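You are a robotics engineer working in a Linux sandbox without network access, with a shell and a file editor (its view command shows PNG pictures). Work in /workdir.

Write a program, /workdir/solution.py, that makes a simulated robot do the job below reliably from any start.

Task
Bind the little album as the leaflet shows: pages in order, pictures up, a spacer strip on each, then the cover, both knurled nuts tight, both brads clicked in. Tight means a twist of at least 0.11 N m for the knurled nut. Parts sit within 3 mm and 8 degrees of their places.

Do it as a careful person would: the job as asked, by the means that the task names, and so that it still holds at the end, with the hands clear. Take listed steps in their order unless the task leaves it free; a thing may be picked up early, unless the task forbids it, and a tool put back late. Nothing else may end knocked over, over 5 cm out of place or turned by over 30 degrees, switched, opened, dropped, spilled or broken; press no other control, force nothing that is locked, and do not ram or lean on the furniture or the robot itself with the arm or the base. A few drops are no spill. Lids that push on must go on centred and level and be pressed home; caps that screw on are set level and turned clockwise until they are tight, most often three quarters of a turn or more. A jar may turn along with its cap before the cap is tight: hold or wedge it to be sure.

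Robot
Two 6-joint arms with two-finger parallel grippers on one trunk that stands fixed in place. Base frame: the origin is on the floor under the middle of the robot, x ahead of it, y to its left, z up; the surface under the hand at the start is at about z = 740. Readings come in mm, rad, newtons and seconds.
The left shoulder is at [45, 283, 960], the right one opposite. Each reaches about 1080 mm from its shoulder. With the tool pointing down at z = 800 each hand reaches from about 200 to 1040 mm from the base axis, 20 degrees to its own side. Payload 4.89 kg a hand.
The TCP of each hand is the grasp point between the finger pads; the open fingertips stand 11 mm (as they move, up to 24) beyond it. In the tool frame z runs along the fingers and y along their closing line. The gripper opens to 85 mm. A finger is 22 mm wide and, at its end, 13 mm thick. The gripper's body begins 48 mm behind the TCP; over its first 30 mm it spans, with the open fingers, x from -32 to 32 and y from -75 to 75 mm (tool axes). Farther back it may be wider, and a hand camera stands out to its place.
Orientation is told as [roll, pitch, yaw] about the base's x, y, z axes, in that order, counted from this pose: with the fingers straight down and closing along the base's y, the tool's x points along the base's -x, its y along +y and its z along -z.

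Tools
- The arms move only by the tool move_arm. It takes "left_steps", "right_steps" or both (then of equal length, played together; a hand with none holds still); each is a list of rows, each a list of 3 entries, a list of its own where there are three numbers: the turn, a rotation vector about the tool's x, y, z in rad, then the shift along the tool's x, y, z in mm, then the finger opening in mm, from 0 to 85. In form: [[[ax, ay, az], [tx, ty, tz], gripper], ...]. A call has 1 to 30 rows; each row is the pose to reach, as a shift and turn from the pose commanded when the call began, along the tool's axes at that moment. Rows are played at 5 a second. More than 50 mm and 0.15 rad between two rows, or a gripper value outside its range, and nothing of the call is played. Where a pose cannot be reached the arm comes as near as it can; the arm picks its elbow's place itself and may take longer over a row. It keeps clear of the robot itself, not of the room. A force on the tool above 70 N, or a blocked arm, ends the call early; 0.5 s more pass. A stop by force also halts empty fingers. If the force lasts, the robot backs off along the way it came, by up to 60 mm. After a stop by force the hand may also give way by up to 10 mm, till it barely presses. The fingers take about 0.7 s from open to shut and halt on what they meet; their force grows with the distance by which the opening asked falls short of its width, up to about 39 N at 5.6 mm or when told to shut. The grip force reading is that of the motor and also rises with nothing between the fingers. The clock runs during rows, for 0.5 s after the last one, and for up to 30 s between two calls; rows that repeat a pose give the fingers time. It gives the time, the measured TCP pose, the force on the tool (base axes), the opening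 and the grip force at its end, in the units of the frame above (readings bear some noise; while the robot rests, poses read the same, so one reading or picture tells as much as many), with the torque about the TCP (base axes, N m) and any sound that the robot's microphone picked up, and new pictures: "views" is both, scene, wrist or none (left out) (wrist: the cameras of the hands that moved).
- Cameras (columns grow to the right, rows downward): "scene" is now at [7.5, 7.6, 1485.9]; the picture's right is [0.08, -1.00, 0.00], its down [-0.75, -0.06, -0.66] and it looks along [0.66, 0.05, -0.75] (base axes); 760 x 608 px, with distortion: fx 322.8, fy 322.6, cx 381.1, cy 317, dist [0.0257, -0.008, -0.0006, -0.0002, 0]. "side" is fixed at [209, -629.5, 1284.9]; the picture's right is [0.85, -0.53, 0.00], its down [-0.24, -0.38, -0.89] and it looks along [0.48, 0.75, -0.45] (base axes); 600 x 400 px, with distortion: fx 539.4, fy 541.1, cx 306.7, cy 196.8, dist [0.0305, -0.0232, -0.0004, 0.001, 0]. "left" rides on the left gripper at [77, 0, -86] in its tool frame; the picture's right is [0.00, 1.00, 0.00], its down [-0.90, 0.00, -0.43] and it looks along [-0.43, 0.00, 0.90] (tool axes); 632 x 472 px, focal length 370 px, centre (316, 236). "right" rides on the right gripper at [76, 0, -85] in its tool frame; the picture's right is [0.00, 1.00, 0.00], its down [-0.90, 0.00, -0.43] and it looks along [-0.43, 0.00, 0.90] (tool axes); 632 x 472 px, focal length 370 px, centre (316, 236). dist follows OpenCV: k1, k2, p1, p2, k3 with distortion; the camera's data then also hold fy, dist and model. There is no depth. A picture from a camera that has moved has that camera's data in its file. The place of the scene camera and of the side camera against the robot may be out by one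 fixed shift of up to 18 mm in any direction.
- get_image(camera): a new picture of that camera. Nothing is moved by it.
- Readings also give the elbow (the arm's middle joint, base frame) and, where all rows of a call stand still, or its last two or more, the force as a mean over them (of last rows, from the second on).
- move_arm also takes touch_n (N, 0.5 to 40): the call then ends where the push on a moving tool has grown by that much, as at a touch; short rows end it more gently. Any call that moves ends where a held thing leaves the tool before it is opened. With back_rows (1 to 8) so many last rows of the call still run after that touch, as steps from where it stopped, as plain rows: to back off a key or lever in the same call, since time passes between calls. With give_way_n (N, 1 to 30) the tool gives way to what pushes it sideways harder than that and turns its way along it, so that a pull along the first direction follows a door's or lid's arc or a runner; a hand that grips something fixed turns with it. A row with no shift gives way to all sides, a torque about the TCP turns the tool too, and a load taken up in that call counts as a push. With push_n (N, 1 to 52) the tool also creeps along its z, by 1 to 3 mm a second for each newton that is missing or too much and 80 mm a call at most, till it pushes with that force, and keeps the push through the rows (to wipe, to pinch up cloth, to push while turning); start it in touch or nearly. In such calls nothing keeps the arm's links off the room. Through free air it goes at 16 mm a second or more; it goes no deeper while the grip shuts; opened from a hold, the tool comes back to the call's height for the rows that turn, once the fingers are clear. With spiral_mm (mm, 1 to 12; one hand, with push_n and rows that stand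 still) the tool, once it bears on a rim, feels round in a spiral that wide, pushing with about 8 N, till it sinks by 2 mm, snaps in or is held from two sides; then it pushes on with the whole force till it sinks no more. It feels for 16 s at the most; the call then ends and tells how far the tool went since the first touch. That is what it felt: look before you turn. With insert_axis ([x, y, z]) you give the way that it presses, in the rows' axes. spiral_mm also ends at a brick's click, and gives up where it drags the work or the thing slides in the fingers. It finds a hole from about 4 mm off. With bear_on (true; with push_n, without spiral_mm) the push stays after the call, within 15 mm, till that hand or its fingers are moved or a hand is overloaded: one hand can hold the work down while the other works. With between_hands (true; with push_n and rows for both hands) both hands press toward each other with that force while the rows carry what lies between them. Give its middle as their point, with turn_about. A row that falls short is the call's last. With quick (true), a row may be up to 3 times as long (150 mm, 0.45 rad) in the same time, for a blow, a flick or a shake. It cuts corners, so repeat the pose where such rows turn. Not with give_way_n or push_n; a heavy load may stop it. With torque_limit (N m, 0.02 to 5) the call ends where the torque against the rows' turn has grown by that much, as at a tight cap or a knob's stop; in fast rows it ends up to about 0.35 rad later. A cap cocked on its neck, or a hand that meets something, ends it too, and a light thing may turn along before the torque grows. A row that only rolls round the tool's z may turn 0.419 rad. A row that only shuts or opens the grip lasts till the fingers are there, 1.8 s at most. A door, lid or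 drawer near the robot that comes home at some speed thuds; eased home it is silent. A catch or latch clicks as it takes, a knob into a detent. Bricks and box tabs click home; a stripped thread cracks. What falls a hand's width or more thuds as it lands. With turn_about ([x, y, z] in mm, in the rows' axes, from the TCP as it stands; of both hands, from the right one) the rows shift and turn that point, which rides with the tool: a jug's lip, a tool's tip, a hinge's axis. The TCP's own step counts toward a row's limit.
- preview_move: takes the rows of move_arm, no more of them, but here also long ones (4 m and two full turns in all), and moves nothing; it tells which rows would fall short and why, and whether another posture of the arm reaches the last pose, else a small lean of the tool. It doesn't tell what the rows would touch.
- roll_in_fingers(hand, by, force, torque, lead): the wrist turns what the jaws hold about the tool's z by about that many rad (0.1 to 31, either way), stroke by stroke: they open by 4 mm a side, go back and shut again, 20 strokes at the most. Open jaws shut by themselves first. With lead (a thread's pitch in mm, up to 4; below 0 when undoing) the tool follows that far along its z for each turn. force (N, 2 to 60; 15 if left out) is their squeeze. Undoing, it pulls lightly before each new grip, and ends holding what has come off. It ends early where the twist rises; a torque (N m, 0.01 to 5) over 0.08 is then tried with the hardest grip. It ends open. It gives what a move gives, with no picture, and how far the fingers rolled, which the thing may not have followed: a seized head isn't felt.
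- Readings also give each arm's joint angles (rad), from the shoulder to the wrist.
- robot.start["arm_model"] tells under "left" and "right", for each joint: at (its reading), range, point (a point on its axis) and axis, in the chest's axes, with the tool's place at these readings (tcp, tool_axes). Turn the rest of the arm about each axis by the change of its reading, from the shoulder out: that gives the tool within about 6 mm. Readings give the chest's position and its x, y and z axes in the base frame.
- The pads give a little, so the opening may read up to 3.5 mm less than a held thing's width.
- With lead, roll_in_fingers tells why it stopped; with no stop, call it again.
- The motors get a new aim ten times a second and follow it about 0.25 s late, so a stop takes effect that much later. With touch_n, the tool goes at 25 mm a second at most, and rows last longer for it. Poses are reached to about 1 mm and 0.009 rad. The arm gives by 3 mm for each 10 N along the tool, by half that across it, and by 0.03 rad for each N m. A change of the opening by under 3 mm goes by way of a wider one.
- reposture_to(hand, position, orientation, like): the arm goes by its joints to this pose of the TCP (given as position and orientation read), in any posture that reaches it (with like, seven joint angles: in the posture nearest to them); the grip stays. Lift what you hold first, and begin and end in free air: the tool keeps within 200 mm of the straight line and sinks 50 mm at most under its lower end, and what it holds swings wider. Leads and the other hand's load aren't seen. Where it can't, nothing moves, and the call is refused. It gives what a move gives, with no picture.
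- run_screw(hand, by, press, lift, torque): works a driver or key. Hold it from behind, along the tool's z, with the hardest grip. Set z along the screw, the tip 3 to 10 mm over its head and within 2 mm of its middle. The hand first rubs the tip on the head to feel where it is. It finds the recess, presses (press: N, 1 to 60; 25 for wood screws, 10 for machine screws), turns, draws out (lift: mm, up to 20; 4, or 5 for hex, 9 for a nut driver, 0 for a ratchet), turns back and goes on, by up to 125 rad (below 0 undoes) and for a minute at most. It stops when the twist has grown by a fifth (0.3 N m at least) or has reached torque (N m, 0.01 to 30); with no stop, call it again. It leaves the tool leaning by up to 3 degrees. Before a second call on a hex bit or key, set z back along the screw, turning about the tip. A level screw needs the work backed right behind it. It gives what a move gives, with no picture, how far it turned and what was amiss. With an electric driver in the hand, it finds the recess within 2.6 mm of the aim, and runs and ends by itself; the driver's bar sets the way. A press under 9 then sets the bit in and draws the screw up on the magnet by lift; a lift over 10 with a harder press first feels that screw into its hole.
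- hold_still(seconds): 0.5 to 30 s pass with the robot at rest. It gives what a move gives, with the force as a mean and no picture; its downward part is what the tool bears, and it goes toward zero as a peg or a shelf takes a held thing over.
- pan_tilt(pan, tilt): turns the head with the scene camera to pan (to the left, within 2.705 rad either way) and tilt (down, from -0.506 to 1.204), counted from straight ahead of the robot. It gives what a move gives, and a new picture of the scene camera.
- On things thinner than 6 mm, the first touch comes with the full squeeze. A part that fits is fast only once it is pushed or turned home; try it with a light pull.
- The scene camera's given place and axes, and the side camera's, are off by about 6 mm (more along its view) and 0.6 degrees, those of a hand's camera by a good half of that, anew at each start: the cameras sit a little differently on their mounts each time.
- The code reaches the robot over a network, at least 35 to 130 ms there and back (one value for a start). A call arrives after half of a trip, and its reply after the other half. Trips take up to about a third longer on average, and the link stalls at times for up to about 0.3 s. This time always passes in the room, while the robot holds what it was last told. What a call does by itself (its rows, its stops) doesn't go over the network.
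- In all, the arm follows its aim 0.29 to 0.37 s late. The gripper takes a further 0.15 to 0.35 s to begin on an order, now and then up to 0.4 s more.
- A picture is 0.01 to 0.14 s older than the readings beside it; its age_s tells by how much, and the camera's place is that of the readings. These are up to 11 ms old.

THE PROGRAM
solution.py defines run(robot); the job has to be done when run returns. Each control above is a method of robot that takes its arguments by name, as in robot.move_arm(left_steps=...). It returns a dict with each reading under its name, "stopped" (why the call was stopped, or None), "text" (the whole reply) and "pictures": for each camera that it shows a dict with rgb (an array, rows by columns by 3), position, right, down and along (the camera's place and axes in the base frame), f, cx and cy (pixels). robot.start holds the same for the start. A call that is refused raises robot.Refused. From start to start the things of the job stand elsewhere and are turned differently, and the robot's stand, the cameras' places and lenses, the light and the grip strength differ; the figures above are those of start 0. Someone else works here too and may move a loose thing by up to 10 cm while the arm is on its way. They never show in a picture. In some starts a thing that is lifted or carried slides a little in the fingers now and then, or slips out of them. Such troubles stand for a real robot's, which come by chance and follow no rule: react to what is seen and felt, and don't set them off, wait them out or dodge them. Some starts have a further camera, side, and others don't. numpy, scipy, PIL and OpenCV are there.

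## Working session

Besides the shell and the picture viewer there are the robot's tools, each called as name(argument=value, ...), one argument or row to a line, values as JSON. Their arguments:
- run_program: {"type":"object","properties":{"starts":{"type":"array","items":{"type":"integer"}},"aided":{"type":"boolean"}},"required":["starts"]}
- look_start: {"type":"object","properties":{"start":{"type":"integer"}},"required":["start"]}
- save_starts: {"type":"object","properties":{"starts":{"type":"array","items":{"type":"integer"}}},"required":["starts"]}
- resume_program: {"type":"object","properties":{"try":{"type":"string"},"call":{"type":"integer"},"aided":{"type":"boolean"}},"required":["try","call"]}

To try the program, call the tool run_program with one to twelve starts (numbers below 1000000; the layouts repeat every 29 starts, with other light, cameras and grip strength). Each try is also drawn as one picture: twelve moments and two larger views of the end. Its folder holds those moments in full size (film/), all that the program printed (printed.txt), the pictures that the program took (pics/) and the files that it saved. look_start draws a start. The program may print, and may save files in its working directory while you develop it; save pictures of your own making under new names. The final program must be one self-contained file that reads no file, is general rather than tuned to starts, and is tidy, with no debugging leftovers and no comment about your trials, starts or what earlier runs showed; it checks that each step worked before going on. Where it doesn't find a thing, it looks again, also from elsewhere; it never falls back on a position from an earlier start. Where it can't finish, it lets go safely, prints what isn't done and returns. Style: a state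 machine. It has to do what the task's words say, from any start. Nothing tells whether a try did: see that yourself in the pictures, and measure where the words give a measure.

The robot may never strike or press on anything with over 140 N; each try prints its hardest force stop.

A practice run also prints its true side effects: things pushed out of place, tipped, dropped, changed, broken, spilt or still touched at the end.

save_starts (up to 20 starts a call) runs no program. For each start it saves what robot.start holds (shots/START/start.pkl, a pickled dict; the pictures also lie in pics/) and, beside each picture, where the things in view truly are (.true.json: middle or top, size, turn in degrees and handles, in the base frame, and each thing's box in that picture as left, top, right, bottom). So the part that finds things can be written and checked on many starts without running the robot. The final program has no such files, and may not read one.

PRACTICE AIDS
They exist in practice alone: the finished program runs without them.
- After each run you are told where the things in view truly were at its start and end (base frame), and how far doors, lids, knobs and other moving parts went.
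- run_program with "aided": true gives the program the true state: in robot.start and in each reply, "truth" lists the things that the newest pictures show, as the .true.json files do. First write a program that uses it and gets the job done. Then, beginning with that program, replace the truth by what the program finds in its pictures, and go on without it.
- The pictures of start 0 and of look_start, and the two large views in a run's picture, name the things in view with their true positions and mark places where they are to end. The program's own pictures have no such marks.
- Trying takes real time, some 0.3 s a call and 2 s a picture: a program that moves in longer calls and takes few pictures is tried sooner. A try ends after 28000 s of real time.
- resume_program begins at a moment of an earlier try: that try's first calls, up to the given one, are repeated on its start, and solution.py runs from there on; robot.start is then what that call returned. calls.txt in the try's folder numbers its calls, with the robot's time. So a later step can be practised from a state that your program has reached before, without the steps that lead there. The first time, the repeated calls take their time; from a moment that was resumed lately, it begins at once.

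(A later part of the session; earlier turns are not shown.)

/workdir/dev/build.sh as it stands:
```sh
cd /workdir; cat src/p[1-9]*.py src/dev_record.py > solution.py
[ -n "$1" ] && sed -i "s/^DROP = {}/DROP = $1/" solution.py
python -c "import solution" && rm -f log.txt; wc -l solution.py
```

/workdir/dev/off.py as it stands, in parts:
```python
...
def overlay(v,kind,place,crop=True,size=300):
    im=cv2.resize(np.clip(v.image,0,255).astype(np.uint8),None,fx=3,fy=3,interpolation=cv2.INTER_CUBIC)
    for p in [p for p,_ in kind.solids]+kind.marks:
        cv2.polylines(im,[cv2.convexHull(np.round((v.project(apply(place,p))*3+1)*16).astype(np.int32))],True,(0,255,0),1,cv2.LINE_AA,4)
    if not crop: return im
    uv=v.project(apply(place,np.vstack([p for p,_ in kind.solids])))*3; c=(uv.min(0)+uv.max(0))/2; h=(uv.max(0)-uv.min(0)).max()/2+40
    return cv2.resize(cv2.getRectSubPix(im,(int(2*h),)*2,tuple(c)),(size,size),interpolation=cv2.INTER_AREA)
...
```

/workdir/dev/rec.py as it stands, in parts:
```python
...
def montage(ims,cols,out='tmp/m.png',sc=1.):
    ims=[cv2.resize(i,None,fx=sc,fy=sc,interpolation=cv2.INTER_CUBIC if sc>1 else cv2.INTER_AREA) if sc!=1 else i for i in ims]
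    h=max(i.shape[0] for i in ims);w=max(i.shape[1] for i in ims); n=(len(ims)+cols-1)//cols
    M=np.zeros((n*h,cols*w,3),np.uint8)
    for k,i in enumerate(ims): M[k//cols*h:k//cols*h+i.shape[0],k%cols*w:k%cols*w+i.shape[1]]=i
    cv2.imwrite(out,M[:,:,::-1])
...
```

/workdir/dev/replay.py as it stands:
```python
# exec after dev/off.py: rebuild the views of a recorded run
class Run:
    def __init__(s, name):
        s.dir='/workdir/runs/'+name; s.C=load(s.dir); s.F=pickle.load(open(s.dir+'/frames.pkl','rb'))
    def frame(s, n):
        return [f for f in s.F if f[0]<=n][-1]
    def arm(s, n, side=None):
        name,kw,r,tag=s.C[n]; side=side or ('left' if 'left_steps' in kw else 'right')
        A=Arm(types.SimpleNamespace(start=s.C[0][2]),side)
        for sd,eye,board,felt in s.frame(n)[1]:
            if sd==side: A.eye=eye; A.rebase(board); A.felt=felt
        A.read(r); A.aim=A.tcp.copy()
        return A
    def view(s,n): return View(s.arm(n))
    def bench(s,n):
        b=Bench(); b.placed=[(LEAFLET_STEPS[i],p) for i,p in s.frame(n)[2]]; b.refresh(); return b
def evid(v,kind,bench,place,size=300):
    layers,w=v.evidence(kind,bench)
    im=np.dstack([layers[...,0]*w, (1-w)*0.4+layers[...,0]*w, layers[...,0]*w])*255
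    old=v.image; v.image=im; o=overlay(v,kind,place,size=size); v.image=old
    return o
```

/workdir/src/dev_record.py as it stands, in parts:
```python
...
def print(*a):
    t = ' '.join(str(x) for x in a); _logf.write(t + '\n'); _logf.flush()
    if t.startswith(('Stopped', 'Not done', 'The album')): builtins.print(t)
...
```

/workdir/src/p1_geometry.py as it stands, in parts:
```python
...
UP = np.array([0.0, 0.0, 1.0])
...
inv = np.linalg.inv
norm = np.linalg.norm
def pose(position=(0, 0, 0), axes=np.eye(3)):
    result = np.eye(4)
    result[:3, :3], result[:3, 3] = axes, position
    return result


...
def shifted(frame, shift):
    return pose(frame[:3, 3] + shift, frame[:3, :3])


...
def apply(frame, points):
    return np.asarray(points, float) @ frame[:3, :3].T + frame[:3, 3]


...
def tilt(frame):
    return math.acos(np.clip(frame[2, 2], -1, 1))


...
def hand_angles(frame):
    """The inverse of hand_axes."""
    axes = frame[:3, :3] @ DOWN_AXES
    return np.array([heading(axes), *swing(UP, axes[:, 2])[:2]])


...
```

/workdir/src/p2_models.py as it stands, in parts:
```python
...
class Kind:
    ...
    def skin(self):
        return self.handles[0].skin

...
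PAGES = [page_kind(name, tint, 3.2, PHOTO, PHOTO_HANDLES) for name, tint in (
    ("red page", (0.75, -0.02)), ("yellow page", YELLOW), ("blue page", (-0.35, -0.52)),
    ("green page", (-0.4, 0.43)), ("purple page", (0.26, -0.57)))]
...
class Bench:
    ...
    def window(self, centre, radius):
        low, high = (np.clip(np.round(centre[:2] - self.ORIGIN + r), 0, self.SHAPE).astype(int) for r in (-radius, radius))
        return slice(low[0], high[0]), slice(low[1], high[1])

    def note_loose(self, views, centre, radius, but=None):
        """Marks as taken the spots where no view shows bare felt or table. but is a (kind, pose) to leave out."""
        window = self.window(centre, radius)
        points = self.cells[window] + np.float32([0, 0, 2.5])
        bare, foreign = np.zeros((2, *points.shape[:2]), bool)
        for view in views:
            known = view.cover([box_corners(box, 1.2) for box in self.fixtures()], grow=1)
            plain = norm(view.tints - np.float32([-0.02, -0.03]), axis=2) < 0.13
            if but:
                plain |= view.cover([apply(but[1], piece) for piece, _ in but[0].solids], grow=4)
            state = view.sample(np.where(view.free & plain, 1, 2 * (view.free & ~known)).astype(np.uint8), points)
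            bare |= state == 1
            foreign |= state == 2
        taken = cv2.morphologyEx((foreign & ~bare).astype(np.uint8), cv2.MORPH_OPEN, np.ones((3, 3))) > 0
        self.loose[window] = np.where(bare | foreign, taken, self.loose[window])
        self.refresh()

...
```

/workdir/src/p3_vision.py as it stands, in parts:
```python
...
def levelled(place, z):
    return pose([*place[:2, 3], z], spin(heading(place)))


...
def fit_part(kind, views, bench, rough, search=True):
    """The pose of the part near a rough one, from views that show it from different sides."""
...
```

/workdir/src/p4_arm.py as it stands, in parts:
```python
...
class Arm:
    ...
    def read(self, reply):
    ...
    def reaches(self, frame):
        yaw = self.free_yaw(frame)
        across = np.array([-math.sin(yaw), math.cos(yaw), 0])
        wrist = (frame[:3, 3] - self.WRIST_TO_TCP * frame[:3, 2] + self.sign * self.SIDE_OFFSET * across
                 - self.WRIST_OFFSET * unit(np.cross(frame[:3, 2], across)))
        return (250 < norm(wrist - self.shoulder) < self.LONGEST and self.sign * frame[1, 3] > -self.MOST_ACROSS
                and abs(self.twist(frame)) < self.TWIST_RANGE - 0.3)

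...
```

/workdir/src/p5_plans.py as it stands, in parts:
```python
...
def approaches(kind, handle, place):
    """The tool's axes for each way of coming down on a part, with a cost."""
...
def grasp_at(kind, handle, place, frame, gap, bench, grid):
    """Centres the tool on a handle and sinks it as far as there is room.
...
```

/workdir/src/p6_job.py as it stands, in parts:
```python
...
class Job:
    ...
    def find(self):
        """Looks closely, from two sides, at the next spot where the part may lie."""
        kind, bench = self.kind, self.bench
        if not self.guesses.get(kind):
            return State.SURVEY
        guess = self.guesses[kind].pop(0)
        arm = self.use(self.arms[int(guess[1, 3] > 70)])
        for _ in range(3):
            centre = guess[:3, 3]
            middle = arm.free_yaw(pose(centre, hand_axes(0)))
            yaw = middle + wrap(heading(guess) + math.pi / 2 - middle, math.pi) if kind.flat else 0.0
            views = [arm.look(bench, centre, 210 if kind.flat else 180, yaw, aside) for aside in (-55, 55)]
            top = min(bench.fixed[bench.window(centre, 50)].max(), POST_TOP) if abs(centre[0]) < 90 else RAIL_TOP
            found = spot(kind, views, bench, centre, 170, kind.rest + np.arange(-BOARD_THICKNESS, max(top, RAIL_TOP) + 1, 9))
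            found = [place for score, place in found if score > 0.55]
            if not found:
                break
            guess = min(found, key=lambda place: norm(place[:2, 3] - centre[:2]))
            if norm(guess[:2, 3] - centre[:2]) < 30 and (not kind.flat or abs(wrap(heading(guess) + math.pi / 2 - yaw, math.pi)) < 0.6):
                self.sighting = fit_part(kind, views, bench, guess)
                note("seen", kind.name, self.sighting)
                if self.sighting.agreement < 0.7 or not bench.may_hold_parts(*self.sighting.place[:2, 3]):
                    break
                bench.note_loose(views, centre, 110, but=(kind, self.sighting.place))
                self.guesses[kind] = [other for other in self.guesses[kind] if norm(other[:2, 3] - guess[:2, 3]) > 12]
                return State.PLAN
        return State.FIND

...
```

```bash
cd /workdir && cat > tmp/a4.py <<'E'
exec(open('dev/off.py').read()); exec(open('dev/replay.py').read())
R=Run('017_start66'); b=R.bench(237); kind=PAGES[3]
V=[R.view(n) for n in (236,237)]
place=R.frame(238)[4]; t=time.time()
S=fit_part(kind,V,b,levelled(place,10)); print(S.place[:3,3],tilt(S.place),S.agreement,time.time()-t); print(S.place)
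b.note_loose([R.view(n) for n in (238,239)],np.zeros(3),700); b.note_loose(V,S.place[:3,3],110,but=(kind,S.place))
arms=[R.arm(237,'right'),R.arm(237,'left')]; t=time.time()
place=S.place
for h in kind.handles:
  for axes,cost in approaches(kind,h,place):
    middle=apply(place,h.skin.mean(0))
    fr=pose(middle,axes)
    f1=grasp_at(kind,h,place,fr,3.0,b,b.cautious); f2=grasp_at(kind,h,place,fr,3.0,b,b.fixed)
    print(h.raised,h.axis,hand_angles(fr),round(cost,1),f1 and round(f1[2],1),f2 and round(f2[2],1),[a.reaches(shifted(fr,50*UP)) for a in arms])
w=b.window(place[:3,3],100)
im=np.clip(b.cautious[w]*10+60,0,255).astype(np.uint8); im=cv2.cvtColor(im,cv2.COLOR_GRAY2BGR)
pts=apply(place,kind.solids[0][0])[:,:2]-b.cells[w][0,0,:2]
cv2.polylines(im,[cv2.convexHull(np.round(pts[:,::-1]).astype(np.int32))],True,(0,255,0))
im=cv2.resize(im[::-1,::-1],(500,500),interpolation=cv2.INTER_NEAREST)
montage([overlay(v,kind,S.place,size=500) for v in V]+[im],3)
E
python tmp/a4.py
```

```text
[-60.49 132.97  13.39] 0.45804139487990936 0.8855739235877991 0.7698261737823486
[[  0.9    0.    -0.44 -60.49]
 [  0.     1.     0.02 132.97]
 [  0.44  -0.02   0.9   13.39]
 [  0.     0.     0.     1.  ]]
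False 0 [ 1.57 -0.02 -0.46] 0.0 None None [np.True_, np.True_]
False 0 [ 1.59  0.09 -0.46] 1.2 None None [np.True_, np.True_]
False 0 [ 1.55 -0.12 -0.46] 1.3 None None [np.False_, np.True_]
False 0 [ 1.62  0.19 -0.45] 2.5 None None [np.True_, np.True_]
False 0 [ 1.52 -0.23 -0.45] 2.5 None None [np.False_, np.True_]
False 0 [ 1.65  0.34 -0.44] 4.4 None None [np.True_, np.True_]
False 0 [ 1.49 -0.38 -0.44] 4.4 None None [np.False_, np.True_]
False 0 [ 1.7   0.55 -0.41] 6.9 None None [np.True_, np.True_]
False 0 [ 1.44 -0.59 -0.41] 6.9 None None [np.False_, np.True_]
False 0 [-1.57 -0.02 -0.46] 0.0 None None [np.True_, np.True_]
False 0 [-1.59 -0.12 -0.46] 1.3 None None [np.False_, np.True_]
False 0 [-1.55  0.09 -0.46] 1.2 None None [np.True_, np.True_]
False 0 [-1.62 -0.23 -0.45] 2.5 None None [np.False_, np.True_]
False 0 [-1.52  0.19 -0.45] 2.5 None None [np.True_, np.True_]
False 0 [-1.65 -0.38 -0.44] 4.4 None None [np.False_, np.True_]
False 0 [-1.49  0.34 -0.44] 4.4 None None [np.True_, np.True_]
False 0 [-1.7  -0.59 -0.41] 6.9 None None [np.False_, np.True_]
False 0 [-1.44  0.55 -0.41] 6.9 None None [np.True_, np.True_]
False 0 [ 1.57 -0.02 -0.23] 8.0 None None [np.False_, np.True_]
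False 0 [ 1.58  0.08 -0.23] 9.2 None None [np.False_, np.True_]
False 0 [ 1.56 -0.12 -0.23] 9.3 None None [np.False_, np.True_]
False 0 [ 1.59  0.18 -0.23] 10.5 None None [np.True_, np.True_]
False 0 [ 1.55 -0.22 -0.23] 10.5 None None [np.False_, np.True_]
False 0 [ 1.61  0.33 -0.22] 12.4 None None [np.True_, np.True_]
False 0 [ 1.53 -0.37 -0.22] 12.4 None None [np.False_, np.True_]
False 0 [ 1.63  0.54 -0.21] 14.9 None None [np.True_, np.True_]
False 0 [ 1.5  -0.57 -0.2 ] 14.9 None None [np.False_, np.True_]
False 0 [-1.57 -0.02 -0.23] 8.0 None None [np.False_, np.True_]
False 0 [-1.58 -0.12 -0.23] 9.3 None None [np.False_, np.True_]
False 0 [-1.56  0.08 -0.23] 9.2 None None [np.False_, np.True_]
False 0 [-1.6  -0.22 -0.23] 10.5 None None [np.False_, np.True_]
False 0 [-1.55  0.18 -0.23] 10.5 None None [np.True_, np.True_]
False 0 [-1.61 -0.37 -0.22] 12.4 None None [np.False_, np.True_]
False 0 [-1.53  0.33 -0.22] 12.4 None None [np.True_, np.True_]
False 0 [-1.64 -0.57 -0.2 ] 14.9 None None [np.False_, np.True_]
False 0 [-1.51  0.54 -0.21] 14.9 None None [np.True_, np.True_]
False 0 [ 1.57 -0.02  0.  ] 10.0 None None [np.False_, np.True_]
False 0 [ 1.57  0.08 -0.  ] 11.2 None None [np.False_, np.True_]
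False 0 [ 1.57 -0.12  0.  ] 11.3 None None [np.False_, np.True_]
False 0 [ 1.57  0.18 -0.  ] 12.5 None None [np.False_, np.True_]
False 0 [ 1.57 -0.22  0.  ] 12.5 None None [np.False_, np.True_]
False 0 [ 1.57  0.33 -0.  ] 14.4 None None [np.False_, np.True_]
False 0 [ 1.57 -0.37  0.  ] 14.4 None None [np.False_, np.True_]
False 0 [ 1.57  0.53 -0.  ] 16.9 None None [np.True_, np.True_]
False 0 [ 1.57 -0.57  0.  ] 16.9 None None [np.False_, np.True_]
False 0 [-1.58 -0.02  0.  ] 10.0 None None [np.False_, np.True_]
False 0 [-1.58 -0.12  0.  ] 11.3 None None [np.False_, np.True_]
False 0 [-1.58  0.08 -0.  ] 11.2 None None [np.False_, np.True_]
False 0 [-1.58 -0.22  0.  ] 12.5 None None [np.False_, np.True_]
False 0 [-1.58  0.18 -0.  ] 12.5 None None [np.False_, np.True_]
False 0 [-1.58 -0.37  0.  ] 14.4 None None [np.False_, np.True_]
False 0 [-1.58  0.33 -0.  ] 14.4 None None [np.False_, np.True_]
False 0 [-1.58 -0.57  0.  ] 16.9 None None [np.False_, np.True_]
False 0 [-1.58  0.53 -0.  ] 16.9 None None [np.True_, np.True_]
True 0 [ 1.57 -0.02 -0.46] 1.5 None None [np.True_, np.True_]
True 0 [ 1.59  0.09 -0.46] 2.7 None None [np.True_, np.True_]
True 0 [ 1.55 -0.12 -0.46] 2.8 None None [np.True_, np.True_]
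True 0 [ 1.62  0.19 -0.45] 4.0 None None [np.True_, np.True_]
True 0 [ 1.52 -0.23 -0.45] 4.0 None None [np.False_, np.True_]
True 0 [ 1.65  0.34 -0.44] 5.9 None None [np.True_, np.True_]
True 0 [ 1.49 -0.38 -0.44] 5.9 None None [np.False_, np.True_]
True 0 [ 1.7   0.55 -0.41] 8.4 None None [np.True_, np.True_]
True 0 [ 1.44 -0.59 -0.41] 8.4 None None [np.False_, np.True_]
True 0 [-1.57 -0.02 -0.46] 1.5 None None [np.True_, np.True_]
True 0 [-1.59 -0.12 -0.46] 2.8 None None [np.True_, np.True_]
True 0 [-1.55  0.09 -0.46] 2.7 None None [np.True_, np.True_]
True 0 [-1.62 -0.23 -0.45] 4.0 None None [np.False_, np.True_]
True 0 [-1.52  0.19 -0.45] 4.0 None None [np.True_, np.True_]
True 0 [-1.65 -0.38 -0.44] 5.9 None None [np.False_, np.True_]
True 0 [-1.49  0.34 -0.44] 5.9 None None [np.True_, np.True_]
True 0 [-1.7  -0.59 -0.41] 8.4 None None [np.False_, np.True_]
True 0 [-1.44  0.55 -0.41] 8.4 None None [np.True_, np.True_]
True 1 [ 3.14 -0.02 -0.46] 5.7 None 3.5 [np.True_, np.False_]
True 1 [ 3.14 -0.02 -0.36] 6.9 None 3.5 [np.True_, np.False_]
True 1 [-3.14 -0.02 -0.56] 7.0 None 3.5 [np.True_, np.False_]
True 1 [ 3.14 -0.02 -0.26] 8.0 None 3.8 [np.False_, np.False_]
True 1 [-3.14 -0.02 -0.66] 8.2 None 3.8 [np.True_, np.False_]
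True 1 [ 3.14 -0.02 -0.11] 9.8 None 4.0 [np.False_, np.False_]
True 1 [ 3.14 -0.02  0.09] 12.1 4.0 4.0 [np.False_, np.False_]
True 1 [-0.   -0.02 -0.46] 5.7 None 3.5 [np.True_, np.True_]
True 1 [ 0.   -0.02 -0.56] 7.0 None 3.5 [np.True_, np.True_]
True 1 [-0.   -0.02 -0.36] 6.9 None 3.5 [np.True_, np.True_]
True 1 [ 0.   -0.02 -0.66] 8.2 None 3.8 [np.True_, np.True_]
True 1 [-0.   -0.02 -0.26] 8.0 None 3.8 [np.False_, np.True_]
True 1 [-0.   -0.02 -0.11] 9.8 None 4.0 [np.False_, np.True_]
True 1 [-0.01 -0.02  0.09] 12.1 4.0 4.0 [np.False_, np.True_]
```

View /workdir/tmp/m.png

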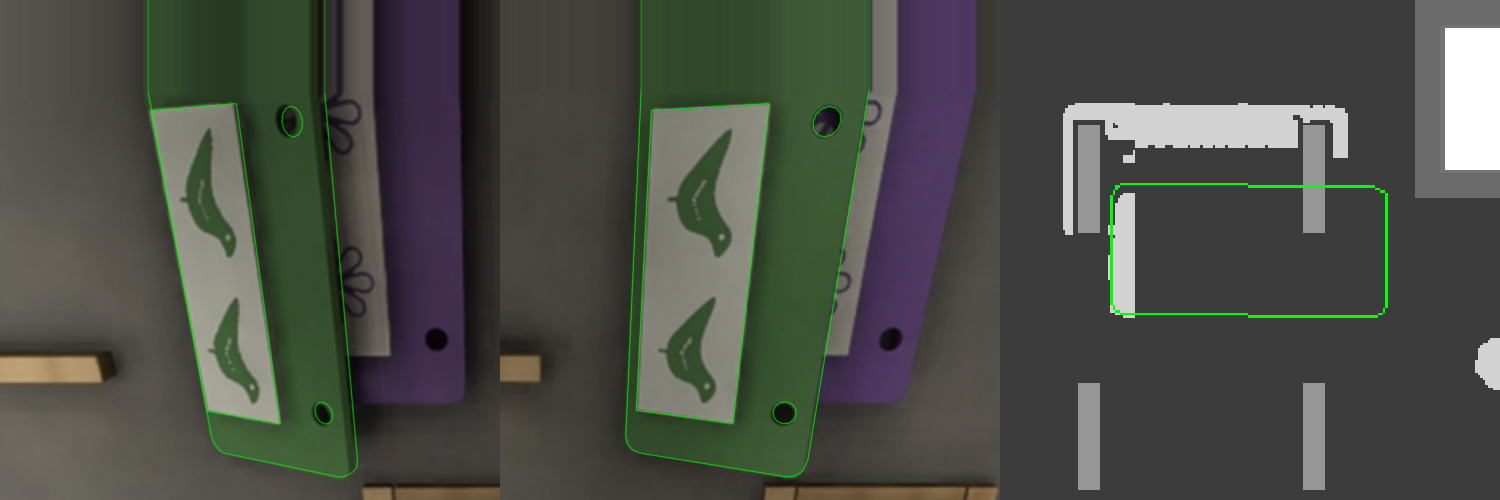

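```bash
cd /workdir && python - <<'E'
import re
p='src/p2_models.py'; s=open(p).read()
s=s.replace("""        taken = cv2.morphologyEx((foreign & ~bare).astype(np.uint8), cv2.MORPH_OPEN, np.ones((3, 3))) > 0
""","""        if but:
            x, y, _ = np.moveaxis(abs(apply(inv(but[1]), points + UP * (but[1][2, 3] - 2.5))), 2, 0)
            half_x, half_y, _ = but[0].skin.max(axis=0)
            bare |= ~foreign & (x < half_x + 6) & (y < half_y + 6)
        taken = cv2.morphologyEx((foreign & ~bare).astype(np.uint8), cv2.MORPH_OPEN, np.ones((3, 3))) > 0
""")
open(p,'w').write(s)
p='src/p6_job.py'; s=open(p).read()
s=s.replace("if norm(guess[:2, 3] - centre[:2]) < 30 and (not kind.flat","if norm(guess[:2, 3] - centre[:2]) < 22 and (not kind.flat")
open(p,'w').write(s)
E
python tmp/a3.py
```

```text
[-60.49 132.97  13.39] 0.45804139487990936 0.8855739235877991 0.8191587924957275
70 0.6274046897888184
left True 1 [-74.45 133.2   22.49] [-0.   -0.02 -0.46] 80.00000000000001 7.383068888588096
left True 1 [-68.17 133.22  25.58] [-0.   -0.02 -0.46] 80.00000000000001 8.080040922878858
left True 1 [-80.73 133.17  19.4 ] [-0.   -0.02 -0.46] 80.00000000000001 8.087408913655999
left True 1 [-73.77 133.22  23.77] [-0.   -0.02 -0.36] 80.0 8.602895041500055
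left True 1 [-75.88 133.21  22.73] [ 0.   -0.02 -0.56] 79.99999999999999 8.706296369219944
left True 1 [-61.89 133.25  28.68] [-0.   -0.02 -0.46] 80.00000000000001 8.778352122624224
(array([-74.45, 133.2 ,  22.49]), np.float64(7.383068888588096)) 0.6666398048400879
```

```bash
cd /workdir && sh dev/build.sh && free -m
```

```text
1669 solution.py
               total        used        free      shared  buff/cache   available
Mem:            3991         389        3482          13         342        3602
Swap:              0           0           0
```

run_program(
  starts=[29,30,32,33,40,44,51,77],
  aided=true,
)

```text
start 29: the program ran to its end; ended at 1065 s after 473 calls; force stops 0; side effects: none; picture: runs/018_start29/film.png
truly, at the start (base frame, mm): red page middle [701.0, 400.0, 761.0], turned -90.0 degrees; spacer strip middle [790.0, 71.0, 751.0], turned -87.0 degrees; yellow page middle [598.0, 257.0, 761.0], turned -90.0 degrees; spacer strip middle [710.0, -102.0, 756.0], turned 180.0 degrees; blue page middle [804.0, 257.0, 761.0], turned -90.0 degrees; spacer strip middle [567.0, 53.0, 751.0], turned 1.0 degrees; green page middle [598.0, 400.0, 761.0], turned -90.0 degrees; spacer strip middle [625.0, 117.0, 751.0], turned 147.0 degrees; purple page middle [701.0, 257.0, 761.0], turned -90.0 degrees; spacer strip middle [794.0, -265.0, 748.0], turned 169.0 degrees; front cover middle [804.0, 400.0, 761.0], turned -90.0 degrees; knurled nut middle [782.0, -47.0, 755.0], turned -82.0 degrees; knurled nut middle [774.0, -143.0, 755.0], turned -40.0 degrees; daisy brad middle [826.0, -218.0, 757.0], turned -175.0 degrees; daisy brad middle [823.0, -144.0, 757.0], turned 31.0 degrees; album project board middle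 [693.0, 105.0, 750.0], turned -90.0 degrees
truly, at the end (base frame, mm): red page middle [729.0, 106.0, 758.0], turned -90.0 degrees; spacer strip middle [749.0, 106.0, 760.0], turned -90.0 degrees; yellow page middle [729.0, 105.0, 765.0], turned -90.0 degrees; spacer strip middle [750.0, 105.0, 781.0], turned 90.0 degrees; blue page middle [729.0, 105.0, 772.0], turned -90.0 degrees; spacer strip middle [749.0, 105.0, 774.0], turned -90.0 degrees; green page middle [730.0, 105.0, 779.0], turned -90.0 degrees; spacer strip middle [749.0, 105.0, 767.0], turned 90.0 degrees; purple page middle [730.0, 105.0, 786.0], turned -90.0 degrees; spacer strip middle [749.0, 105.0, 788.0], turned -90.0 degrees; front cover middle [730.0, 105.0, 793.0], turned -90.0 degrees; knurled nut middle [750.0, 69.0, 801.0], turned -140.0 degrees; knurled nut middle [750.0, 141.0, 801.0], turned -99.0 degrees; daisy brad middle [716.0, 64.0, 798.0], turned -151.0 degrees; daisy brad middle [716.0, 146.0, 798.0], turned 90.0 degrees; folded teal baby t-shirt middle [707.0, -556.0, 770.0], turned -89.0 degrees
The album is bound.

start 30: the program ran to its end; ended at 1136 s after 502 calls; force stops 0; side effects: none; picture: runs/018_start30/film.png
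truly, at the start (base frame, mm): red page middle [801.0, 200.0, 761.0], turned -90.0 degrees; spacer strip middle [694.0, -96.0, 751.0], turned -32.0 degrees; yellow page middle [698.0, 57.0, 761.0], turned -90.0 degrees; spacer strip middle [654.0, -306.0, 751.0], turned 107.0 degrees; blue page middle [904.0, 57.0, 761.0], turned -90.0 degrees; spacer strip middle [699.0, -157.0, 751.0], turned 154.0 degrees; green page middle [698.0, 200.0, 761.0], turned -90.0 degrees; spacer strip middle [924.0, -90.0, 751.0], turned -75.0 degrees; purple page middle [801.0, 57.0, 761.0], turned -90.0 degrees; spacer strip middle [909.0, -300.0, 759.0], turned 31.0 degrees; front cover middle [904.0, 200.0, 761.0], turned -90.0 degrees; knurled nut middle [700.0, -412.0, 755.0], turned -145.0 degrees; knurled nut middle [913.0, -440.0, 755.0], turned -21.0 degrees; daisy brad middle [979.0, -226.0, 752.0], turned -87.0 degrees; daisy brad middle [645.0, -409.0, 757.0], turned -8.0 degrees
truly, at the end (base frame, mm): red page middle [833.0, -96.0, 758.0], turned -89.0 degrees; spacer strip middle [854.0, -97.0, 767.0], turned -89.0 degrees; yellow page middle [832.0, -96.0, 765.0], turned -89.0 degrees; spacer strip middle [853.0, -97.0, 788.0], turned 90.0 degrees; blue page middle [834.0, -95.0, 772.0], turned -90.0 degrees; spacer strip middle [853.0, -97.0, 774.0], turned 90.0 degrees; green page middle [834.0, -97.0, 779.0], turned -90.0 degrees; spacer strip middle [853.0, -96.0, 760.0], turned -90.0 degrees; purple page middle [833.0, -97.0, 786.0], turned -89.0 degrees; spacer strip middle [853.0, -97.0, 781.0], turned 91.0 degrees; front cover middle [833.0, -95.0, 793.0], turned -90.0 degrees; knurled nut middle [853.0, -60.0, 801.0], turned -174.0 degrees; knurled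 nut middle [854.0, -132.0, 801.0], turned -72.0 degrees; daisy brad middle [819.0, -55.0, 798.0], turned 90.0 degrees; daisy brad middle [820.0, -137.0, 798.0], turned 31.0 degrees; folded teal baby t-shirt middle [808.0, -756.0, 770.0], turned -89.0 degrees
The album is bound.

start 32: the program ran to its end; ended at 938 s after 390 calls; force stops 0; side effects: none; picture: runs/018_start32/film.png
truly, at the start (base frame, mm): red page middle [701.0, 350.0, 761.0], turned -90.0 degrees; spacer strip middle [607.0, -334.0, 747.0], turned 148.0 degrees; yellow page middle [598.0, 207.0, 761.0], turned -90.0 degrees; spacer strip middle [675.0, -121.0, 751.0], turned -116.0 degrees; blue page middle [804.0, 207.0, 761.0], turned -90.0 degrees; spacer strip middle [835.0, -50.0, 751.0], turned -99.0 degrees; green page middle [598.0, 350.0, 761.0], turned -90.0 degrees; spacer strip middle [569.0, 85.0, 751.0], turned -123.0 degrees; purple page middle [701.0, 207.0, 761.0], turned -90.0 degrees; spacer strip middle [829.0, -214.0, 751.0], turned -135.0 degrees; front cover middle [804.0, 350.0, 761.0], turned -90.0 degrees; knurled nut middle [574.0, -220.0, 755.0], turned 160.0 degrees; knurled nut middle [824.0, -279.0, 755.0], turned -68.0 degrees; daisy brad middle [521.0, -180.0, 748.0], turned -146.0 degrees; daisy brad middle [656.0, 26.0, 757.0], turned 50.0 degrees; album project board middle [693.0, 55.0, 750.0], turned -90.0 degrees
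truly, at the end (base frame, mm): red page middle [732.0, 56.0, 758.0], turned -90.0 degrees; spacer strip middle [752.0, 55.0, 788.0], turned -90.0 degrees; yellow page middle [732.0, 54.0, 765.0], turned -90.0 degrees; spacer strip middle [751.0, 54.0, 774.0], turned -90.0 degrees; blue page middle [732.0, 56.0, 772.0], turned -89.0 degrees; spacer strip middle [752.0, 55.0, 760.0], turned -90.0 degrees; green page middle [732.0, 54.0, 779.0], turned -89.0 degrees; spacer strip middle [752.0, 55.0, 767.0], turned -90.0 degrees; purple page middle [733.0, 54.0, 786.0], turned -90.0 degrees; spacer strip middle [753.0, 56.0, 781.0], turned -90.0 degrees; front cover middle [732.0, 55.0, 793.0], turned -90.0 degrees; knurled nut middle [752.0, 91.0, 801.0], turned 130.0 degrees; knurled nut middle [752.0, 19.0, 801.0], turned -106.0 degrees; daisy brad middle [718.0, 14.0, 798.0], turned -150.0 degrees; daisy brad middle [718.0, 96.0, 798.0], turned 31.0 degrees; folded teal baby t-shirt middle [707.0, -606.0, 770.0], turned -89.0 degrees
The album is bound.

start 33: the program ran to its end; ended at 1190 s after 490 calls; force stops 0; side effects: none; picture: runs/018_start33/film.png
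truly, at the start (base frame, mm): red page middle [601.0, 200.0, 761.0], turned -90.0 degrees; spacer strip middle [531.0, -465.0, 749.0], turned -40.0 degrees; yellow page middle [498.0, 57.0, 761.0], turned -90.0 degrees; spacer strip middle [414.0, -112.0, 742.0], turned 93.0 degrees; blue page middle [704.0, 57.0, 761.0], turned -90.0 degrees; spacer strip middle [685.0, -485.0, 748.0], turned -80.0 degrees; green page middle [498.0, 200.0, 761.0], turned -90.0 degrees; spacer strip middle [614.0, -398.0, 751.0], turned -76.0 degrees; purple page middle [601.0, 57.0, 761.0], turned -90.0 degrees; spacer strip middle [723.0, -197.0, 760.0], turned -107.0 degrees; front cover middle [704.0, 200.0, 761.0], turned -90.0 degrees; knurled nut middle [577.0, -171.0, 755.0], turned 60.0 degrees; knurled nut middle [480.0, -121.0, 755.0], turned -17.0 degrees; daisy brad middle [757.0, -357.0, 757.0], turned -149.0 degrees; daisy brad middle [453.0, -428.0, 757.0], turned 136.0 degrees; back cover middle [633.0, -95.0, 778.0], turned -90.0 degrees
truly, at the end (base frame, mm): red page middle [635.0, -97.0, 758.0], turned -89.0 degrees; spacer strip middle [654.0, -97.0, 781.0], turned -89.0 degrees; yellow page middle [635.0, -97.0, 765.0], turned -89.0 degrees; spacer strip middle [655.0, -97.0, 767.0], turned 90.0 degrees; blue page middle [635.0, -96.0, 772.0], turned -90.0 degrees; spacer strip middle [656.0, -96.0, 788.0], turned 91.0 degrees; green page middle [634.0, -97.0, 779.0], turned -90.0 degrees; spacer strip middle [654.0, -95.0, 774.0], turned -89.0 degrees; purple page middle [635.0, -97.0, 786.0], turned -89.0 degrees; spacer strip middle [654.0, -96.0, 760.0], turned -89.0 degrees; front cover middle [635.0, -96.0, 793.0], turned -90.0 degrees; knurled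 nut middle [655.0, -132.0, 801.0], turned -14.0 degrees; knurled nut middle [654.0, -60.0, 801.0], turned -82.0 degrees; daisy brad middle [796.0, -355.0, 748.0], turned -22.0 degrees; daisy brad middle [621.0, -137.0, 798.0], turned 150.0 degrees; folded teal baby t-shirt middle [608.0, -756.0, 770.0], turned -89.0 degrees
Stopped in SURVEY: no daisy brad was found
Not done: daisy brad

start 40: the program ran to its end; ended at 967 s after 431 calls; force stops 0; side effects: none; picture: runs/018_start40/film.png
truly, at the start (base frame, mm): red page middle [651.0, 300.0, 761.0], turned -90.0 degrees; spacer strip middle [801.0, -309.0, 751.0], turned -68.0 degrees; yellow page middle [548.0, 157.0, 761.0], turned -90.0 degrees; spacer strip middle [565.0, 21.0, 751.0], turned 143.0 degrees; blue page middle [754.0, 157.0, 761.0], turned -90.0 degrees; spacer strip middle [632.0, -387.0, 747.0], turned 36.0 degrees; green page middle [548.0, 300.0, 761.0], turned -90.0 degrees; spacer strip middle [770.0, 19.0, 751.0], turned 123.0 degrees; purple page middle [651.0, 157.0, 761.0], turned -90.0 degrees; spacer strip middle [673.0, -263.0, 751.0], turned 58.0 degrees; front cover middle [754.0, 300.0, 761.0], turned -90.0 degrees; knurled nut middle [784.0, -124.0, 755.0], turned 9.0 degrees; knurled nut middle [733.0, -364.0, 748.0], turned -97.0 degrees; daisy brad middle [597.0, -80.0, 757.0], turned 180.0 degrees; daisy brad middle [518.0, -59.0, 757.0], turned 92.0 degrees; album project board middle [643.0, 5.0, 750.0], turned -90.0 degrees
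truly, at the end (base frame, mm): red page middle [682.0, 6.0, 758.0], turned -90.0 degrees; spacer strip middle [703.0, 5.0, 781.0], turned -90.0 degrees; yellow page middle [682.0, 6.0, 765.0], turned -90.0 degrees; spacer strip middle [702.0, 5.0, 767.0], turned 90.0 degrees; blue page middle [682.0, 5.0, 772.0], turned -90.0 degrees; spacer strip middle [702.0, 5.0, 788.0], turned 90.0 degrees; green page middle [683.0, 6.0, 779.0], turned -90.0 degrees; spacer strip middle [702.0, 5.0, 760.0], turned 90.0 degrees; purple page middle [683.0, 6.0, 786.0], turned -90.0 degrees; spacer strip middle [702.0, 6.0, 774.0], turned 90.0 degrees; front cover middle [682.0, 5.0, 793.0], turned -90.0 degrees; knurled nut middle [702.0, 41.0, 801.0], turned -52.0 degrees; knurled nut middle [702.0, -31.0, 801.0], turned -75.0 degrees; daisy brad middle [668.0, -36.0, 798.0], turned 150.0 degrees; daisy brad middle [668.0, 46.0, 798.0], turned 90.0 degrees; folded teal baby t-shirt middle [657.0, -656.0, 770.0], turned -89.0 degrees
The album is bound.

start 44: the program ran to its end; ended at 1113 s after 506 calls; force stops 0; side effects: none; picture: runs/018_start44/film.png
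truly, at the start (base frame, mm): red page middle [601.0, 200.0, 761.0], turned -90.0 degrees; spacer strip middle [631.0, -476.0, 748.0], turned 123.0 degrees; yellow page middle [498.0, 57.0, 761.0], turned -90.0 degrees; spacer strip middle [530.0, -478.0, 748.0], turned 44.0 degrees; blue page middle [704.0, 57.0, 761.0], turned -90.0 degrees; spacer strip middle [496.0, -293.0, 757.0], turned -102.0 degrees; green page middle [498.0, 200.0, 761.0], turned -90.0 degrees; spacer strip middle [439.0, -252.0, 751.0], turned -77.0 degrees; purple page middle [601.0, 57.0, 761.0], turned -90.0 degrees; spacer strip middle [544.0, -110.0, 751.0], turned 89.0 degrees; front cover middle [704.0, 200.0, 761.0], turned -90.0 degrees; knurled nut middle [703.0, -47.0, 755.0], turned -41.0 degrees; knurled nut middle [775.0, -385.0, 746.0], turned 103.0 degrees; daisy brad middle [702.0, -333.0, 757.0], turned 177.0 degrees; daisy brad middle [650.0, -204.0, 766.0], turned -121.0 degrees; album project board middle [593.0, -95.0, 750.0], turned -90.0 degrees
truly, at the end (base frame, mm): red page middle [630.0, -95.0, 758.0], turned -90.0 degrees; spacer strip middle [651.0, -94.0, 781.0], turned -90.0 degrees; yellow page middle [630.0, -94.0, 765.0], turned -90.0 degrees; spacer strip middle [650.0, -94.0, 788.0], turned 90.0 degrees; blue page middle [630.0, -95.0, 772.0], turned -90.0 degrees; spacer strip middle [650.0, -94.0, 767.0], turned -90.0 degrees; green page middle [630.0, -93.0, 779.0], turned -90.0 degrees; spacer strip middle [650.0, -95.0, 774.0], turned -90.0 degrees; purple page middle [630.0, -94.0, 786.0], turned -90.0 degrees; spacer strip middle [650.0, -94.0, 760.0], turned 90.0 degrees; front cover middle [630.0, -94.0, 793.0], turned -90.0 degrees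; knurled nut middle [650.0, -58.0, 801.0], turned -103.0 degrees; knurled nut middle [650.0, -130.0, 801.0], turned -88.0 degrees; daisy brad middle [616.0, -135.0, 798.0], turned -150.0 degrees; daisy brad middle [616.0, -53.0, 798.0], turned -150.0 degrees; folded teal baby t-shirt middle [607.0, -756.0, 770.0], turned -89.0 degrees
The album is bound.

start 51: the program ran to its end; ended at 1007 s after 475 calls; force stops 0; side effects: none; picture: runs/018_start51/film.png
truly, at the start (base frame, mm): red page middle [801.0, 350.0, 761.0], turned -90.0 degrees; spacer strip middle [827.0, -344.0, 747.0], turned 72.0 degrees; yellow page middle [698.0, 207.0, 761.0], turned -90.0 degrees; spacer strip middle [894.0, -317.0, 749.0], turned -76.0 degrees; blue page middle [904.0, 207.0, 761.0], turned -90.0 degrees; spacer strip middle [736.0, 115.0, 751.0], turned 0.0 degrees; green page middle [698.0, 350.0, 761.0], turned -90.0 degrees; spacer strip middle [669.0, -193.0, 751.0], turned 144.0 degrees; purple page middle [801.0, 207.0, 761.0], turned -90.0 degrees; spacer strip middle [694.0, -282.0, 751.0], turned 179.0 degrees; front cover middle [904.0, 350.0, 761.0], turned -90.0 degrees; knurled nut middle [765.0, -374.0, 746.0], turned 66.0 degrees; knurled nut middle [880.0, -127.0, 755.0], turned 10.0 degrees; daisy brad middle [620.0, 58.0, 747.0], turned 166.0 degrees; daisy brad middle [925.0, -229.0, 757.0], turned -174.0 degrees; album project board middle [793.0, 55.0, 750.0], turned -90.0 degrees
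truly, at the end (base frame, mm): red page middle [833.0, 53.0, 758.0], turned -90.0 degrees; spacer strip middle [852.0, 53.0, 787.0], turned 89.0 degrees; yellow page middle [833.0, 54.0, 765.0], turned -90.0 degrees; spacer strip middle [853.0, 54.0, 780.0], turned -90.0 degrees; blue page middle [833.0, 54.0, 772.0], turned -90.0 degrees; spacer strip middle [852.0, 55.0, 760.0], turned -90.0 degrees; green page middle [832.0, 55.0, 779.0], turned -90.0 degrees; spacer strip middle [853.0, 54.0, 767.0], turned 90.0 degrees; purple page middle [832.0, 54.0, 785.0], turned -90.0 degrees; spacer strip middle [852.0, 54.0, 773.0], turned -90.0 degrees; front cover middle [832.0, 55.0, 792.0], turned -90.0 degrees; knurled nut middle [821.0, -245.0, 755.0], turned 66.0 degrees; knurled nut middle [880.0, -127.0, 755.0], turned 10.0 degrees; daisy brad middle [619.0, 58.0, 747.0], turned 164.0 degrees; daisy brad middle [925.0, -229.0, 757.0], turned -174.0 degrees; folded teal baby t-shirt middle [807.0, -606.0, 770.0], turned -89.0 degrees
Stopped in PLAN: the knurled nut could not be put in its place
Not done: knurled nut, knurled nut, daisy brad, daisy brad

start 77: the program ran to its end; ended at 893 s after 403 calls; force stops 0; side effects: none; picture: runs/018_start77/film.png
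truly, at the start (base frame, mm): red page middle [751.0, 250.0, 761.0], turned -90.0 degrees; spacer strip middle [597.0, -303.0, 751.0], turned 46.0 degrees; yellow page middle [648.0, 107.0, 761.0], turned -90.0 degrees; spacer strip middle [686.0, -161.0, 758.0], turned -169.0 degrees; blue page middle [854.0, 107.0, 761.0], turned -90.0 degrees; spacer strip middle [657.0, -431.0, 742.0], turned 0.0 degrees; green page middle [648.0, 250.0, 761.0], turned -90.0 degrees; spacer strip middle [900.0, -353.0, 751.0], turned -28.0 degrees; purple page middle [751.0, 107.0, 761.0], turned -90.0 degrees; spacer strip middle [752.0, -210.0, 751.0], turned 132.0 degrees; front cover middle [854.0, 250.0, 761.0], turned -90.0 degrees; knurled nut middle [872.0, -53.0, 755.0], turned 167.0 degrees; knurled nut middle [812.0, -446.0, 746.0], turned -94.0 degrees; daisy brad middle [871.0, -253.0, 757.0], turned 8.0 degrees; daisy brad middle [710.0, -89.0, 757.0], turned -170.0 degrees; folded teal baby t-shirt middle [757.0, -706.0, 770.0], turned -89.0 degrees
truly, at the end (base frame, mm): red page middle [784.0, -45.0, 758.0], turned -91.0 degrees; spacer strip middle [804.0, -46.0, 774.0], turned 90.0 degrees; yellow page middle [783.0, -46.0, 765.0], turned -91.0 degrees; spacer strip middle [803.0, -46.0, 760.0], turned -90.0 degrees; blue page middle [784.0, -46.0, 772.0], turned -91.0 degrees; spacer strip middle [803.0, -46.0, 788.0], turned 90.0 degrees; green page middle [784.0, -46.0, 779.0], turned -90.0 degrees; spacer strip middle [804.0, -45.0, 781.0], turned -90.0 degrees; purple page middle [784.0, -45.0, 786.0], turned -90.0 degrees; spacer strip middle [803.0, -46.0, 767.0], turned 90.0 degrees; front cover middle [783.0, -45.0, 793.0], turned -90.0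 degrees; knurled nut middle [804.0, -9.0, 801.0], turned 133.0 degrees; knurled nut middle [803.0, -81.0, 801.0], turned -156.0 degrees; daisy brad middle [769.0, -4.0, 798.0], turned 92.0 degrees; daisy brad middle [769.0, -86.0, 798.0], turned -151.0 degrees; folded teal baby t-shirt middle [757.0, -706.0, 770.0], turned -89.0 degrees
The album is bound.
```

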